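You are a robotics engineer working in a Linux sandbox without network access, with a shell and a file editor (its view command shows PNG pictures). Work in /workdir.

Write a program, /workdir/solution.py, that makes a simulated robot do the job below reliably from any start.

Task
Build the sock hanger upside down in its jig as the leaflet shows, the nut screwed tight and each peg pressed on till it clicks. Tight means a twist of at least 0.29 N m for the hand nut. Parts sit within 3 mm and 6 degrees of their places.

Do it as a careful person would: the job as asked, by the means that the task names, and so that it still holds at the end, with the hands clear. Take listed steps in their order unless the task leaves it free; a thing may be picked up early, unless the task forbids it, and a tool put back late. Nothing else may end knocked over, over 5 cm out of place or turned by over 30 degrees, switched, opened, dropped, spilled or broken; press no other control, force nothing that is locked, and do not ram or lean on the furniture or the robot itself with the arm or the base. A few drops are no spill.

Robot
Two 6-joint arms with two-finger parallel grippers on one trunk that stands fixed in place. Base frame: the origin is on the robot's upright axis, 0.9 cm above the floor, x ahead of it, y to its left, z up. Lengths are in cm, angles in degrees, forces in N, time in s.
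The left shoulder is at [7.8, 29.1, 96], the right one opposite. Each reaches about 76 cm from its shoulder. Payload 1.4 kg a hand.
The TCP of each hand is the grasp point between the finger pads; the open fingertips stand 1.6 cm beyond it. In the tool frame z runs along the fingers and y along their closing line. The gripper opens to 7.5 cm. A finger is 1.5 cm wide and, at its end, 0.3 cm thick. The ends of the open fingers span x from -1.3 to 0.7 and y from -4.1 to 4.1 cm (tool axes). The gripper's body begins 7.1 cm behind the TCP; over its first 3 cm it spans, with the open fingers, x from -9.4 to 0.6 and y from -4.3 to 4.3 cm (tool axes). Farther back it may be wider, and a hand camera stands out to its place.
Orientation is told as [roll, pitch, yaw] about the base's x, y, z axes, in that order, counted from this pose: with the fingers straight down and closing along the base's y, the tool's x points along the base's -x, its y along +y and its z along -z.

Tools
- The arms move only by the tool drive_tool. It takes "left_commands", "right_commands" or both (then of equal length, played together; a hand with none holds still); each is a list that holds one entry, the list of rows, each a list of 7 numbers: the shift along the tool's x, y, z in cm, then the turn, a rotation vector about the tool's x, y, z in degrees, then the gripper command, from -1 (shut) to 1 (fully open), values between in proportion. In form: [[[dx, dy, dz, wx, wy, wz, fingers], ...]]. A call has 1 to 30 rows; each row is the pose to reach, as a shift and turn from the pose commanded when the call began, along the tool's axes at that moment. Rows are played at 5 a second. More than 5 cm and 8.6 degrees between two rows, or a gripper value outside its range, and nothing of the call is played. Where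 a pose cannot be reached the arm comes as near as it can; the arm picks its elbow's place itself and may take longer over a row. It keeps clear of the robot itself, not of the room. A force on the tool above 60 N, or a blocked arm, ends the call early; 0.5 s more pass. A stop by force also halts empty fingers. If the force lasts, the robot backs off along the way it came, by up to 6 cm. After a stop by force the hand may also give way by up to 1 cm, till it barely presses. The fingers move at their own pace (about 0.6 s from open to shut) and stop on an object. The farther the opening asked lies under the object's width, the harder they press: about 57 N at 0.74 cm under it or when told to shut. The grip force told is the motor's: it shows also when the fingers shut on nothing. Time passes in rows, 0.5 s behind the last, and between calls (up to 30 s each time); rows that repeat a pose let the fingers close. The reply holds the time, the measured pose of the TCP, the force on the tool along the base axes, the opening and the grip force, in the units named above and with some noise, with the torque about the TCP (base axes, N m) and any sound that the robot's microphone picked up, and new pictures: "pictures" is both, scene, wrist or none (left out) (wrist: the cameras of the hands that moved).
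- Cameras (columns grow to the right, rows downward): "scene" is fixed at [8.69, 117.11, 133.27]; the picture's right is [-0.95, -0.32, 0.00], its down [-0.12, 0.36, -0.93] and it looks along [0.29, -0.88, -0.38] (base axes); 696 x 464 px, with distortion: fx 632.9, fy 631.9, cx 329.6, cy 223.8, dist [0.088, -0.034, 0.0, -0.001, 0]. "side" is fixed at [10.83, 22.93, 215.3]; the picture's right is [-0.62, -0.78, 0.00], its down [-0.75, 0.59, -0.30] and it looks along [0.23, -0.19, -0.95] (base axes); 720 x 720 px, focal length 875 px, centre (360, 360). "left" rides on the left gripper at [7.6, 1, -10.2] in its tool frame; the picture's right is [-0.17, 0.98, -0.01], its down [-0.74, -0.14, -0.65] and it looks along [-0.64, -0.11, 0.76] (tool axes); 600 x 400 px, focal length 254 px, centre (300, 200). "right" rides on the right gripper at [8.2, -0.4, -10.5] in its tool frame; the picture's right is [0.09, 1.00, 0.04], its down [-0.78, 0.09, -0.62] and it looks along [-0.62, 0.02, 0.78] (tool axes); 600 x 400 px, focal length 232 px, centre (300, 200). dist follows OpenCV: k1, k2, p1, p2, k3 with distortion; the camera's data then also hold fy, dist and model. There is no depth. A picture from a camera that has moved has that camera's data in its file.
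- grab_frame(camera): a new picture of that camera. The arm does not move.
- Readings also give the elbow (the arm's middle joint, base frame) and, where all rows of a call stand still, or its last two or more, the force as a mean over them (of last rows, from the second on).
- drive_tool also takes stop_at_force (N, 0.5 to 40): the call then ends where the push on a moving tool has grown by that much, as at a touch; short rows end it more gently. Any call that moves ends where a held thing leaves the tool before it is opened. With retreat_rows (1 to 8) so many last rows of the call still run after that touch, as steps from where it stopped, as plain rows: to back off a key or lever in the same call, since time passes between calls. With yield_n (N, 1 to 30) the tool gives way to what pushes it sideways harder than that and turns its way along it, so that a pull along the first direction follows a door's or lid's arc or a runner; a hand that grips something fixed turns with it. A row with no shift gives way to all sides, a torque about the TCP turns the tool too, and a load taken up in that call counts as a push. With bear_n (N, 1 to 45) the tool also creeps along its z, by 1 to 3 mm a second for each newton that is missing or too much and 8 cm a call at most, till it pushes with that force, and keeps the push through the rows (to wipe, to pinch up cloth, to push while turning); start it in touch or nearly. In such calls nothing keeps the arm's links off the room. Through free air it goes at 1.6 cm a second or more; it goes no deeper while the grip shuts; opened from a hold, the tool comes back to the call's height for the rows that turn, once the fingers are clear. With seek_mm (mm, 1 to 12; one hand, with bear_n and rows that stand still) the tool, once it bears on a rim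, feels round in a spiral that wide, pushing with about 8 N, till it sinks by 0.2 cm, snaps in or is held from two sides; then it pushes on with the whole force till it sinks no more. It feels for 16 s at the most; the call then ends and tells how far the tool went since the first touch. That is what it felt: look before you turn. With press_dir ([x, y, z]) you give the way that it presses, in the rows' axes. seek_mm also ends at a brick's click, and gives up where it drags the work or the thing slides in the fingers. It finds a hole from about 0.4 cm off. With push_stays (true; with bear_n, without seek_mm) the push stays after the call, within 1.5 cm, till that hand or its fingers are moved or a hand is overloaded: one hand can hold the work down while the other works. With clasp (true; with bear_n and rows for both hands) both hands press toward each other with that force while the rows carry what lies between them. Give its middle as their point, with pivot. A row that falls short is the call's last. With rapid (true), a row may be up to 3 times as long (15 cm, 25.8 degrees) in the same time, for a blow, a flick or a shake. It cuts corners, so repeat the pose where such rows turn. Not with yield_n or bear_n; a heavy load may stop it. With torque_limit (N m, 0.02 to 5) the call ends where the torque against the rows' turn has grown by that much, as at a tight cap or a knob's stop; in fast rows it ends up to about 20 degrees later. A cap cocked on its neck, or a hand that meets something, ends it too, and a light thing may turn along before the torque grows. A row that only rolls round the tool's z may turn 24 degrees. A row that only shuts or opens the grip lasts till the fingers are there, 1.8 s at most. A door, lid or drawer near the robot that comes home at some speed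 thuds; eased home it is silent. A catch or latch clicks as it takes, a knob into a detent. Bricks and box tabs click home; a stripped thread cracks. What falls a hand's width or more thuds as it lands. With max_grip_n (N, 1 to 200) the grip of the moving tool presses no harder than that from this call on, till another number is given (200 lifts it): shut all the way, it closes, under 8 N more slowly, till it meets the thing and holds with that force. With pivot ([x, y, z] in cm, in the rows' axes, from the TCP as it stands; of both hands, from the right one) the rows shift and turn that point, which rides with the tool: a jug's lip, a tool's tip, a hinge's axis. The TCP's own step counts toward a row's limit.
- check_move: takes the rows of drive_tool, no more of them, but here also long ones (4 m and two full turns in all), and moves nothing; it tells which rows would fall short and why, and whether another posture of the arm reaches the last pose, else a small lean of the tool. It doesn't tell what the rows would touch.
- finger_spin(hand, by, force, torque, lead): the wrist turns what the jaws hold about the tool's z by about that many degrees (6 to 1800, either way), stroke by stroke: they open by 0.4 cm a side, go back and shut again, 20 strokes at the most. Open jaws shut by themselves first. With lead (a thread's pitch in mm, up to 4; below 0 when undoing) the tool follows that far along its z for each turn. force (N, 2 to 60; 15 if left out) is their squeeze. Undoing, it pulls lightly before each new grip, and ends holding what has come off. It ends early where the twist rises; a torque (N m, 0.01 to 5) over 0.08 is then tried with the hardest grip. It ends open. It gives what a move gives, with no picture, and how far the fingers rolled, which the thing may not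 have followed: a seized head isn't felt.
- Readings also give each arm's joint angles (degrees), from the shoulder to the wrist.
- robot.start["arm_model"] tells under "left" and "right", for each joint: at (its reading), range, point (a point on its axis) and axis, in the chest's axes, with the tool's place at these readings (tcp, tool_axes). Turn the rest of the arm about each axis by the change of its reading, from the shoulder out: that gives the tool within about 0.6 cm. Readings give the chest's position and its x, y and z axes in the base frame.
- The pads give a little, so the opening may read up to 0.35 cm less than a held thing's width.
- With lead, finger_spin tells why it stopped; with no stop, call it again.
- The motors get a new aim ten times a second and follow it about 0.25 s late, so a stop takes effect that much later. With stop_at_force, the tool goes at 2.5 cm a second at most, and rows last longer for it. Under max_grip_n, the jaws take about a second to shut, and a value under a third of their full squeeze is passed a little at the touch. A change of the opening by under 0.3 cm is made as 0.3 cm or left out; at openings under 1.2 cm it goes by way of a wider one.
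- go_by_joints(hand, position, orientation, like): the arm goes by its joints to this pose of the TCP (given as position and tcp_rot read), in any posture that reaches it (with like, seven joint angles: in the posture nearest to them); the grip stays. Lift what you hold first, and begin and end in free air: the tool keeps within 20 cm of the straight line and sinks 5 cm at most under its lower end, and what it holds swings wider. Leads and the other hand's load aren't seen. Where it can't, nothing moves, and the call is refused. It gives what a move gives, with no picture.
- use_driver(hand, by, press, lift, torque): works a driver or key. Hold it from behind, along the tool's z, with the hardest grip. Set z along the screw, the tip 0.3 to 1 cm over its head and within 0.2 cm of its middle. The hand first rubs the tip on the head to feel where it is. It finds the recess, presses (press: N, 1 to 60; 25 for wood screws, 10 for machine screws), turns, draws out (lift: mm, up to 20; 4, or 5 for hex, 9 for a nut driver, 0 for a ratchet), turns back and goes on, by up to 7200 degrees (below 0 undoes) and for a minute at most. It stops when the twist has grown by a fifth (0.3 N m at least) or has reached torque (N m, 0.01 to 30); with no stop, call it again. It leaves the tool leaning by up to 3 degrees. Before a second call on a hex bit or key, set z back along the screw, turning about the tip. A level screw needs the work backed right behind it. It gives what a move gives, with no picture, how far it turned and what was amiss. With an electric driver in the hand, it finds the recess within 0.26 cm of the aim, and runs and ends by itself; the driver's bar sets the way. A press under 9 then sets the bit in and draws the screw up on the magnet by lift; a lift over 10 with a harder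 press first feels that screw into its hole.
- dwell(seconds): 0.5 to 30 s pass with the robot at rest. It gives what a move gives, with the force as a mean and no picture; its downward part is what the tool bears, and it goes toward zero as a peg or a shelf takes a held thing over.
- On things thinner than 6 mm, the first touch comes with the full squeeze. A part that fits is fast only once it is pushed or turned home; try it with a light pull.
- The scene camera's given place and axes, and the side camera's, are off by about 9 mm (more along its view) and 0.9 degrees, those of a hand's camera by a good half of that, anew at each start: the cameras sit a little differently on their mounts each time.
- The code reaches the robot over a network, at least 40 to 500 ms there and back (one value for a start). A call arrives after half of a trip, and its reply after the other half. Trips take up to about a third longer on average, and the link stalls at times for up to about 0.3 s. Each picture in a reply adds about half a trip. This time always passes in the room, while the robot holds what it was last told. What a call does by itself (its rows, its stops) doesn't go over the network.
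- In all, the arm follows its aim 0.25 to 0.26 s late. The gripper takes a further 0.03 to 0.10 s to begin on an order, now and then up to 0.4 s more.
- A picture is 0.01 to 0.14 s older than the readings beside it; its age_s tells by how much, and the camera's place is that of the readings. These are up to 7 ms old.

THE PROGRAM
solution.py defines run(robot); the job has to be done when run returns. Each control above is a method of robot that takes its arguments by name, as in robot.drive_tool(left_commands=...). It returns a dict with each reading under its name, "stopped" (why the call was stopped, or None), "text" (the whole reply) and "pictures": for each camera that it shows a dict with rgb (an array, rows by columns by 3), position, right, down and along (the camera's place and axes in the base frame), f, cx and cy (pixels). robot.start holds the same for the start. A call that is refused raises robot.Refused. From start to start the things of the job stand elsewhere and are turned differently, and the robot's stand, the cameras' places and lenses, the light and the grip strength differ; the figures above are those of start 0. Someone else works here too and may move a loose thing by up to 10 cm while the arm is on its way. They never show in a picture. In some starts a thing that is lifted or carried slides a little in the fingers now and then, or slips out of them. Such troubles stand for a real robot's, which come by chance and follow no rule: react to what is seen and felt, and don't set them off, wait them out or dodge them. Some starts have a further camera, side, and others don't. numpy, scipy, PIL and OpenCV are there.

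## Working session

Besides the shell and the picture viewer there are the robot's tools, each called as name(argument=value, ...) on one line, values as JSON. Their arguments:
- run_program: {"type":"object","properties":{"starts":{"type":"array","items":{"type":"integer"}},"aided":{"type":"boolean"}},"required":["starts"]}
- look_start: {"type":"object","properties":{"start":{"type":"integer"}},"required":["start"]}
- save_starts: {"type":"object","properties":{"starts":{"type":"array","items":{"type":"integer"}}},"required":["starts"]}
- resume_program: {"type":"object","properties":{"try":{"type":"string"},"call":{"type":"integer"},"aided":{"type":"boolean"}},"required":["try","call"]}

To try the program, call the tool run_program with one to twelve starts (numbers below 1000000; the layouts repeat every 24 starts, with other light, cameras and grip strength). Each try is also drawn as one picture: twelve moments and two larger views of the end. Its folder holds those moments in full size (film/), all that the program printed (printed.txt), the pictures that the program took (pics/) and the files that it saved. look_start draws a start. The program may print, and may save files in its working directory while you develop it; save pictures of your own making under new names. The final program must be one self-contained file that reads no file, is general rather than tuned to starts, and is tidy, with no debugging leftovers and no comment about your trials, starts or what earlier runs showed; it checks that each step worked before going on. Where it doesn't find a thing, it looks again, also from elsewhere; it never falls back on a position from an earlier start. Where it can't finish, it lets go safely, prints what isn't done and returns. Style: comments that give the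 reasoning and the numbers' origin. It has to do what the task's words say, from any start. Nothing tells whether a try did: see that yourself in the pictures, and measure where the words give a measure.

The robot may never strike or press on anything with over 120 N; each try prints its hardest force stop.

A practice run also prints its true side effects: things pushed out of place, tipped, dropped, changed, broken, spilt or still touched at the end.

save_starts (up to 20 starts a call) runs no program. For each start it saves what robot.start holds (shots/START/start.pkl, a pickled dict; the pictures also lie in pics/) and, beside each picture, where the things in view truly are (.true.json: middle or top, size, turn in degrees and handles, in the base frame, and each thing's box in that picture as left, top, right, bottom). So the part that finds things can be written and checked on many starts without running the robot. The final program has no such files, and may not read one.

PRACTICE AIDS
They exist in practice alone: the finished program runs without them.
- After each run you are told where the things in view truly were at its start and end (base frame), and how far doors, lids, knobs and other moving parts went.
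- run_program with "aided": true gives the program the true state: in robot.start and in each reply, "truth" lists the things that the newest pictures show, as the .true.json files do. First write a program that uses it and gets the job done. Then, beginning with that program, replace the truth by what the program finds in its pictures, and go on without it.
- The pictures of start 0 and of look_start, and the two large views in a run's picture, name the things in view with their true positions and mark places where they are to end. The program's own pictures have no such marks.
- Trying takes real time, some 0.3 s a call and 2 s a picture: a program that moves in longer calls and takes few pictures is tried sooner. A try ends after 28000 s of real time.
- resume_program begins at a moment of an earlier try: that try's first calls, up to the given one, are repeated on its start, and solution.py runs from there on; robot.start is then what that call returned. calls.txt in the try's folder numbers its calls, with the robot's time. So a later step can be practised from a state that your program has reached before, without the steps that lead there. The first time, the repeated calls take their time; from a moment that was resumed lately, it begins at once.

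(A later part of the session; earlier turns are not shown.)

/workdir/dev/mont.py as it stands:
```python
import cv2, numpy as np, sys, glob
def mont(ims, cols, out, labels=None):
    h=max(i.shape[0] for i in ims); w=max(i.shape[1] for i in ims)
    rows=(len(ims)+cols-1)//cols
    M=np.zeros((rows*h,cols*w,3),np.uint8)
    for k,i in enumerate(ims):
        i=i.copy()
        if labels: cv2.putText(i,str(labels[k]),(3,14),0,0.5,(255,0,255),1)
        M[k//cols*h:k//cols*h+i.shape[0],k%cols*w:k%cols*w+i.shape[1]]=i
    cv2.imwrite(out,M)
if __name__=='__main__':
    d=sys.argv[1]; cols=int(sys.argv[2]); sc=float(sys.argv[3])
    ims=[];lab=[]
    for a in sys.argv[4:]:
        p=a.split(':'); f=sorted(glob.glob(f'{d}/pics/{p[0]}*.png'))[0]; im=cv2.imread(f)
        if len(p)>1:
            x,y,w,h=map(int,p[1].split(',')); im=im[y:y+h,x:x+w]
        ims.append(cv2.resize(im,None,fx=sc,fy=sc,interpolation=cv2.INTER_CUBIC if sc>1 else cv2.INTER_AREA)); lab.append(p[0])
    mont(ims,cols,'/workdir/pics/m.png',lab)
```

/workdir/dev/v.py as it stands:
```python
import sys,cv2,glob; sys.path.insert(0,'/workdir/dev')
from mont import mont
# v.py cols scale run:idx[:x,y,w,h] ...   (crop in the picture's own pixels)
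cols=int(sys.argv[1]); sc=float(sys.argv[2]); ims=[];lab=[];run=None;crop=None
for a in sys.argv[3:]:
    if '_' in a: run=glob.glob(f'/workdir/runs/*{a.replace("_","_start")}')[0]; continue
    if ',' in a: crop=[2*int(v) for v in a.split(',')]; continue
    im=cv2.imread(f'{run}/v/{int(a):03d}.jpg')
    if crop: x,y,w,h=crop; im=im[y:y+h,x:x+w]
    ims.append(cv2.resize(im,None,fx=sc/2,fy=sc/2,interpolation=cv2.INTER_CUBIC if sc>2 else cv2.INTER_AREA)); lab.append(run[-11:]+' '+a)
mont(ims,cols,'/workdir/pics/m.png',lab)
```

```bash
cd /workdir && grep -m3 "out of reach, app" runs/045_start38/dbg.txt | sed 's/.*approached//' | cut -c1-400; grep -n "^r" runs/045_start39/lead.txt | tail -16 | head -4 | cut -c1-110; grep "^      v" runs/045_start39/dbg.txt | tail -1 | cut -c1-40; python dev/v.py 2 1.2 045_39 266 268 045_38 326 327; ls runs/045_start39/film
```

```text
 as far as the arm can: row 2 (row 2: the arm would meet the robot's body; short by 0.5 cm and 1.0 degrees)", 'heard: snap']
 as far as the arm can: row 1 (row 1: the arm would meet the robot's body; short by 0.7 cm and 2.0 degrees)"]
 as far as the arm can: row 1 (row 1: the arm would meet the robot's body; short by 0.4 cm and 1.0 degrees)"]
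406:right 11.25 29.5 -7.22 57.52 0.47 -0.94 -0.18 -1.86 -1.52 1.96 0.1 -0.09 0.11 -3.03 -7.73 10.86 -0.1 0.01 
407:right -49.9 68.02 -45.53 76.39 9.58 55.04 0.43 3.39 -3.19 1.0 0.12 0.53 -61.15 38.52 -38.31 18.87 9.11 55.
408:right -49.32 69.8 -45.09 74.18 9.98 55.98 0.32 2.77 -3.1 0.1 1.1 0.97 0.58 1.77 0.44 -2.21 0.4 0.95 0.58 2
409:right -49.71 70.68 -42.59 70.87 9.46 56.19 -0.17 3.69 -0.93 -1.43 -2.0 0.53 -0.39 0.88 2.51 -3.31 -0.52 0.
      v487 peg blue sup 1.00 out 121 sho
00_0s.png
01_58s.png
02_116s.png
03_195s.png
04_309s.png
05_471s.png
06_647s.png
07_847s.png
08_1044s.png
09_1288s.png
10_1585s.png
11_1931s.png
```

View /workdir/pics/m.png

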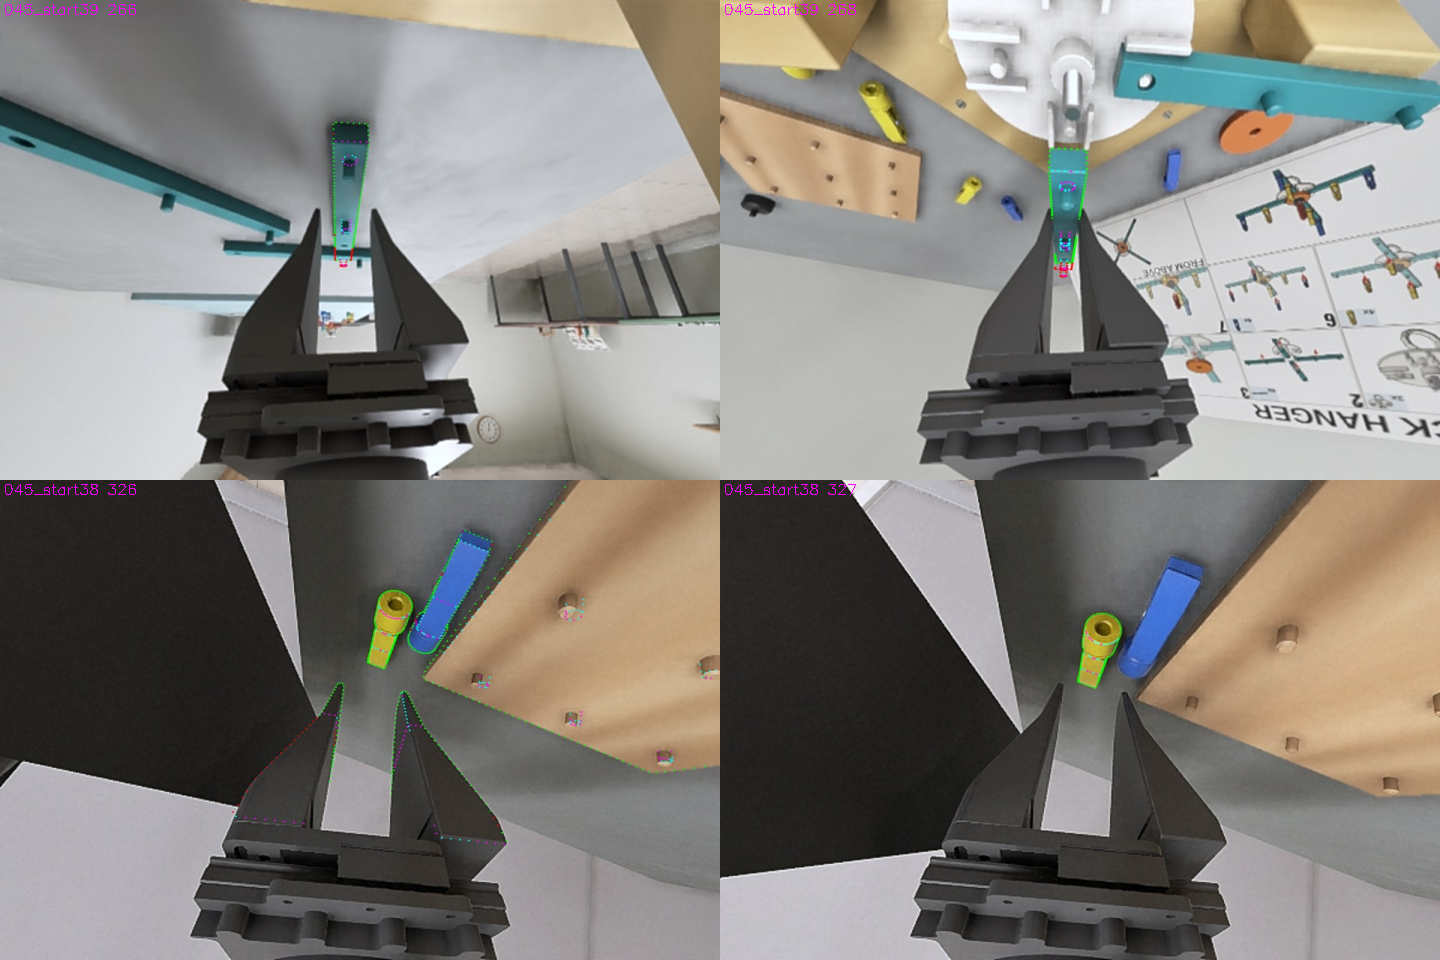

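```bash
cd /workdir; wc -l src/*; ls dev; cat src/65_handling.py
```

```text
   144 src/10_geom.py
   105 src/20_shape.py
    61 src/25_kit.py
   270 src/30_vision.py
   180 src/35_estimator.py
   316 src/40_hand.py
   152 src/50_cell.py
   372 src/55_find.py
   255 src/60_plan.py
   153 src/62_rake.py
   285 src/65_handling.py
   169 src/68_fasten.py
   229 src/70_job.py
   100 src/90_dbg.py
  2791 total
alltruth.pkl
base0.py
base1.py
blk.py
brief.py
build.py
callof.sh
ck.py
dims.json
dims.py
dims_it.py
exp1.py
exp1_run.py
exp2.py
exp3.py
exp4.py
exp5.py
exp6.py
exp7.py
exp8.py
exp_truth.py
explore1.py
finger_ba.py
fitcal.py
leads.py
lib.py
mont.py
offline.py
ortho.py
pegs.py
plans.sh
plot.py
ready.py
resume.py
resume2.py
run1.py
showlog.py
span.sh
story.sh
sub.py
t_brute.py
t_find.py
t_fingers.py
t_plan.py
t_stick.py
t_touch.py
unpick.py
v.py


# ---------------------------------------------------------------------------
# Handling: picking a part up, laying it down, and getting it onto its pin
# ---------------------------------------------------------------------------

# How far the pin, screw or stud that a part goes onto stands above the part's seat.
PIN_TOPS = {"arm": PIN_HEIGHT, "disc": SCREW_HEIGHT - ARM_HEIGHT, "nut": SCREW_HEIGHT - ARM_HEIGHT - DISC_HEIGHT,
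            "peg": STUD_HEIGHT}


class Handler(Finder):
    hanger_seen = True

    @property
    def hanger(self):
        return [thing for thing in self.things if thing.mounted]

    def hole(self, part):
        """The mouth of a part's hole, in its own frame."""
        return X * ARM_HOLE * self.scale * (part.kind == "arm")

    def pick(self, leg):
        hand, part, grasp = leg.hand, leg.part, leg.grasp
        dbg("PICK", part.kind, part.material, hand.side, grasp.label, leg.skew, part.position, "cost %.1f" % leg.cost, "seat" if leg.seat else "relay")  #DBG

        approach, span, _ = grasp.askew(part.kind, *leg.skew)

        def tool(rise):
            return nudged(bearing(part) @ approach, Z * rise)

        planned = tool(0)
        self.travel(hand, hand.model.links_for(tool(3.5)), span * self.scale + SPARE, picture=True)
        picture = hand.picture()
        self.track(hand, picture, hand.fingers, 30)
        self.scan(hand, picture)
        moved = inverse(planned) @ tool(0)
        if part not in self.things or norm(moved[:3, 3]) > 1.2 or norm(turn_of(moved[:3, :3])) > 15:
            raise Setback(f"the {part.kind} is not where it was")
        for _ in range(3):
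            hand.settle(tool(1.5), within=0.35)
            self.estimator.loosen(part, doubt((0.1, 0.1, 0.02), 1))
            self.look(hand, [part])
            if norm((hand.model.pose - tool(0))[:2, 3]) < 0.35:
                break
        else:
            raise Setback(f"the hand does not get over the {part.kind}")
        try:
            if leg.skew[1] or hand.model.links[2] < -42 and part.kind != "arm":
                self.scoop(hand, part, grasp, tool(0))
            else:
                hand.move(tool(0))
                hand.settle(tool(0), within=0.12)
                self.shut(hand, part, grasp, tool(0))
        except Setback:
            self.lose(part)  # it wasn't there, or it has been pushed: it has to be found anew
            raise
        self.take(hand, part, grasp)
        hand.move(nudged(hand.model.pose, Z * 3.5), picture=True)
        self.check_hold(hand)
        dbg("  lifted gap", hand.gap, truth_of(part, self.scale))  #DBG

    def scoop(self, hand, part, grasp, tool):
        """Shut the fingers with their tips bearing lightly on the floor: for a leaning grip, or a stretched, unsteady arm."""
        hand.follow([hand.model.links_for(tool), hand.model.links_for(nudged(tool, -Z * 0.6)) + hand.push_offset(tool[:3, 3], -Z * 2)])
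        dbg("    scoop err", hand.model.pose[:3, 3] - tool[:3, 3])  #DBG
        for opening in np.arange(hand.gap - 1, grasp.width, -1.2):
            hand.grip(opening)
        dbg("    scoop err", hand.model.pose[:3, 3] - tool[:3, 3])  #DBG
        self.shut(hand, part, grasp, hand.model.pose)

    def shut(self, hand, part, grasp, tool):
        """Shut the fingers on a part, if they have got to their pose, and check that it is between them."""
        dbg("    at grasp err", hand.model.pose[:3, 3] - tool[:3, 3], truth_of(part, self.scale))  #DBG
        if norm((hand.model.pose - tool)[:3, 3]) > 0.55:
            raise Setback(f"the fingers do not get around the {part.kind}")
        hand.grip(0)
        if not max(0.2, grasp.width * self.scale - 0.75) < hand.gap < grasp.width * self.scale + 0.3:
            dbg("  gap", hand.gap)  #DBG
            hand.grip(max(hand.gap, grasp.width * self.scale) + SPARE)
            raise Setback(f"the fingers have missed the {part.kind}")

    def take(self, hand, part, grasp):
        """From now on the part rides with the hand, squared up and centred between its fingers."""
        pinch = grasp.pinch[:3, 3]
        frame = inverse(hand.model.pose) @ part.pose @ pose(pinch)
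        frame = nudged(frame, -Y * frame[1, 3], swing(frame[:3, :3] @ (frame[1, :3] * grasp.square), Y))
        part.frame, part.holder, part.mounted, hand.held = frame @ pose(-pinch), hand.model, False, part
        self.estimator.put(part, doubt((0.15, 0.07, 0.15), (2, 4, 2)))

    def check_hold(self, hand):
        """Find the held part in the fingers anew: it may have slid, or slipped out."""
        part, picture = hand.held, hand.picture()
        if hand.gap < 0.2:
            raise Setback(f"the {part.kind} is not in the fingers")
        if part.kind == "peg" and hand.gap < 3:  # the pads have rolled it till its sides or its jaws' backs lie flat on them
            along = part.frame[:3, 2]
            side = unit(np.cross(Y, along))
            frames = [pose(part.frame[:3, 3], np.array([x, np.cross(along, x), along]).T) for x in (side, np.cross(along, side))]
            merits = []
            for part.frame in frames:
                merits.append(self.fit(hand, picture, part).merit)
            part.frame = frames[np.argmax(merits)]
        slides = [((slide, 0.02, slide), (0.5, 2 + 10 * slide, 0.5)) for slide in (0.05, 0.3, 0.8)]
        fits = [self.fit(hand, picture, part, doubt(*slide, hand.model.pose[:3, :3])) for slide in slides]
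        best = np.argmax([fit.merit - 0.05 * rank for rank, fit in enumerate(fits)])
        self.estimator.loosen(part, doubt(*slides[best]))
        # Glare may take half of its edges, shade its ends, and the hub may hide nearly all of it.
        if not self.track(hand, picture, part, support=0.35 if part.kind == "arm" else 0.45) and fits[0].outline > 70:
            raise Setback(f"the {part.kind} sits oddly in the fingers")

    def let_go(self, hand, seat=None):
        """Take the push off, open the fingers and rise clear; the part stays where it is, or settles on its seat."""
        part = hand.held
        hand.relax()
        part.frame, part.holder, hand.held = part.pose, None, None
        self.estimator.put(part, doubt(0.2, 3))
        if seat:
            goal = seat.pose(self.scale)
            axes = goal[:3, :3] if part.kind == "arm" else turn(swing(part.pose[:3, 2], Z)) @ part.pose[:3, :3]
            # A nut that is not yet screwed on, or a peg that has not clicked, stands about 6 mm high.
            part.frame, part.mounted, seat.part = pose(goal[:3, 3] + Z * 0.6 * (not seat.fast), axes), True, part
            slack = doubt((0.05, 0.05, 0.05 if seat.fast else 0.3), (0.5, 0.5, 5 if part.kind == "peg" else 1))
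            self.estimator.put(part, slack, seat.base)
        hand.grip(hand.gap + SPARE)
        hand.move(nudged(hand.model.pose, Z * 3.5), picture=True)

    def lay_down(self, hand, tool):
        """Put the held part down with the tool at this pose, after a look that the spot is still free."""
        part = hand.held
        self.travel(hand, hand.model.links_for(nudged(tool, Z * 3.5)), picture=True)
        self.scan(hand, hand.picture())
        if self.heights(apply(tool @ part.frame, CLOUDS[part.kind] * self.scale), PARTS).any():
            raise Setback("something lies on the spot")
        tool = self.grounded(hand, tool)
        hand.move(tool, pace=0.2)
        hand.settle(tool, within=0.15, tries=1)
        if (hand.model.pose - tool)[2, 3] > 1:
            self.planner.shunned.append(self.middle(part))
            raise Setback(f"the {part.kind} does not get down to the table")
        self.let_go(hand)
        middle = self.middle(part)
        part.frame, slack = self.resting(part.kind, middle, heading(part.pose[:3, 2 if part.kind == "peg" else 0]), part)
        self.estimator.put(part, slack, self.jig)
        part.trust = 0.5
        if part not in self.scan(hand, hand.picture()):  # it may cling to a pad; opening wide shakes it off
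            dbg("  UNSEEN after laying", truth_of(part, self.scale))  #DBG
            clear = (gap for gap in (hand.OPEN, 6, 4.5) if self.cost_at(hand, hand.model.links, gap, self.obstacles(hand)) < CLASH)
            hand.grip(max(next(clear, 0), hand.gap), picture=True)
            self.scan(hand, hand.picture())
        dbg("  laid", part in self.things, truth_of(part, self.scale))  #DBG

    def stroke(self, part, stroke):
        """Slide a part along, with the tip bearing lightly on the floor, and find it anew; gives it, or None."""
        (_, hand, tool, shift, _), before, count = stroke, self.middle(part), len(self.loose(part.material))
        self.planner.mistrust[hand, heading(shift) // 45] += 1  # it stays only if the part doesn't move
        self.travel(hand, hand.model.links_for(nudged(tool, Z * 3.5)), 0, picture=True)
        if hand.held:
            frame = hand.held.frame
            self.check_hold(hand)
            if norm(hand.held.frame[:3, 0] - frame[:3, 0]) > 0.05:
                raise Setback("the stick has slid in the fingers")
        self.scan(hand, hand.picture())
        if part not in self.things or norm(self.middle(part) - before) > 1.2:
            raise Setback(f"the {part.kind} is not where it was")
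        tool = nudged(tool, self.middle(part) - before)
        hand.settle(nudged(tool, Z * 1.8), within=0.25)
        press = hand.push_offset(before, -Z * 2)
        path = [hand.model.links_for(nudged(tool, shift * share)) for share in np.linspace(0, 1, int(2 * norm(shift)))]
        hand.follow(path[:1] + [links + press for links in path], free=False)
        hand.move(nudged(tool, shift - unit(shift) * 0.4 + Z * 3.5), picture=True)
        dbg("  RAKED", shift, truth_of(part, self.scale), "yaw before %.0f" % heading(part.pose[:3, 2 * (part.kind == "peg")]), hand.model.links.round())  #DBG
        part.frame = nudged(part.frame, shift / 2)
        self.lose(part)
        others = self.loose(part.material)
        self.scan(hand, hand.picture())
        self.gather(part.material, count)
        part = next((new for new in self.loose(part.material) if new not in others), None)
        self.planner.mistrust[hand, heading(shift) // 45] -= bool(part and norm(self.middle(part) - before) > 1)
        return part

    def over_seat(self, leg, rise):
        """The tool's pose that holds the part upright, this high over its seat."""
        goal = leg.seat.pose(self.scale)
        if leg.part.kind != "arm":  # a round part goes on at the heading that was planned for the tool
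            axes = (leg.end @ leg.part.frame)[:3, :3]
            goal = pose(goal[:3, 3], turn(swing(axes[:, 2], goal[:3, 2])) @ axes)
        return nudged(goal, Z * rise) @ inverse(leg.part.frame)

    def miss(self, part, seat):
        return apply(part.pose, self.hole(part)) - apply(seat.pose(self.scale), self.hole(part))

    def rattle(self, amount):
        """The hanger sits loosely in its jig, so it may have shifted as a whole."""
        self.estimator.loosen_together(self.hanger, self.hub.position, amount**2 * doubt((0.02, 0.02, 0.01), (0.05, 0.05, 0.3)))

    def sight(self, leg):
        """How far the held part's hole is from its seat, by one picture of both."""
        hand, part, base = leg.hand, leg.part, leg.seat.base
        self.estimator.loosen(part, doubt((0.03, 0.02, 0.03), (0.3, 0.7, 0.3)))
        self.estimator.loosen(base, doubt((0.01, 0.01, 0.005), (0.03, 0.03, 0.1)))
        self.rattle(1)
        picture = hand.picture()
        if not self.track(hand, picture, part, 1):
            self.check_hold(hand)
        self.hanger_seen = any([self.track(hand, picture, thing, 1 if thing is base else 5, 0.45 if thing is self.hub else 0.6)
                                for thing in self.hanger])
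        return self.miss(part, leg.seat)

    def landings(self, leg, catch):
        """Set the held part down on its pin, again and again; the hole finds the pin from as far off as catch.

        After each landing near the pin, this gives the part's height over its seat, and the height of the pin's top.
        Resting there, the part's height is known, so one picture tells the miss in both level directions. Each
        landing that fails rules out a spot, so the aim moves on.
        """
        hand, part = leg.hand, leg.part
        top = PIN_TOPS[part.kind] * self.scale
        self.travel(hand, hand.model.links_for(self.over_seat(leg, top + 2.2)), picture=True)
        self.check_hold(hand)
        self.look(hand, [self.jig])
        self.rattle(2)
        self.sight(leg)
        spots = level_grid((0, 0), 0.6, 0.025).reshape(-1, 3)[:, :2]
        untried, aim, slide, levels, bias = np.ones(len(spots)), np.zeros(2), np.zeros(2), [], np.zeros(3)
        for _ in range(6):
            for _ in range(3):
                hand.move(nudged(self.over_seat(leg, top + 0.6), bias), picture=True)
                miss = self.sight(leg)
                dbg("  hover", miss, truth_of(part, self.scale))  #DBG
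                if norm((miss - bias)[:2]) < 0.4 and miss[2] < top + 1.2:
                    break
            for _ in range(6):
                hole = apply(part.frame, self.hole(part))
                target = apply(leg.seat.pose(self.scale), self.hole(part)) + bias + (*(aim - slide), top)
                hand.line_up(hole, target, catch / 2)
                hand.land(hole, target)
                miss = self.push(leg, 2, 2)
                dbg("  land", miss, "want", bias + (*aim, top), truth_of(part, self.scale))  #DBG
                if norm(miss[:2]) < 0.5:
                    yield miss[2], top + bias[2]
                if norm(miss[:2]) > 0.7 or not -0.4 < miss[2] - top < 0.8:
                    break
                ray = unit(target - hand.model.camera[:3, 3])
                spread = 0.2**2 * np.outer(ray, ray) + np.diag([0.05, 0.05, 0.08])**2  # a picture tells little of range
                gain = spread[2] / spread[2, 2]
                levels.append(miss[2] - top)
                landed = (miss - gain * levels[-1])[:2]
                slide = np.clip(slide + 0.4 * (landed - aim), -0.2, 0.2)
                bias, spread = gain * max(np.median(levels[-4:]), -0.05), (spread - np.outer(gain, spread[2]))[:2, :2]
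                untried *= 1 - 0.8 * ramp(norm(spots - landed), 1.4 * catch, 0.6 * catch)
                chance = untried * np.exp(-np.sqrt((spots @ np.linalg.inv(spread) * spots).sum(1)))
                aim = spots[ndimage.gaussian_filter(chance.reshape(49, 49), 26 * catch).argmax()]
                if angle_between(part.pose[:3, 2], Z) > 3.5 or norm((self.miss(part, leg.seat) - miss)[:2]) > 0.6:
                    break
            short = top + 1 - self.miss(part, leg.seat)[2]
            if short > 0:
                hand.move(nudged(hand.model.pose, Z * short))
        raise Setback(f"the {part.kind} did not find its pin")

    def push(self, leg, force, shaking, depth=0.4, rub=0):
        """Push the held part down lightly; gives its miss after that."""
        leg.hand.sink(apply(leg.part.frame, self.hole(leg.part)), force, depth, shaking, rub)
        return self.sight(leg)

    def thread(self, leg):
        """Get the held part's hole over its pin, which leaves about a millimetre of room: it is on once it has sunk by 2 mm."""
        for level, top in self.landings(leg, 0.065):
            miss = self.push(leg, 3, 2.5) if 0.06 < top - level < 0.3 else self.miss(leg.part, leg.seat)
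            if miss[2] != level: dbg("  sink", miss, truth_of(leg.part, self.scale))  #DBG
            if max(top, level) - miss[2] > 0.22 and norm(miss[:2]) < 0.5:
                return

    def lower(self, leg):
        """Slide an arm or the disc down its pin. An arm that rests on the hub's ribs is rubbed across till it drops between them."""
        height = self.miss(leg.part, leg.seat)[2]
        for rub in (2.5, 3.5, 4.5, 5):
            if height < 0.35:
                return
            height = self.push(leg, 1.5, 2, min(height, 0.8), rub * (leg.part.kind == "arm"))[2]
            dbg("  lower", self.miss(leg.part, leg.seat), truth_of(leg.part, self.scale))  #DBG
        if height > 0.9:
            raise Setback(f"the {leg.part.kind} does not go down")
```

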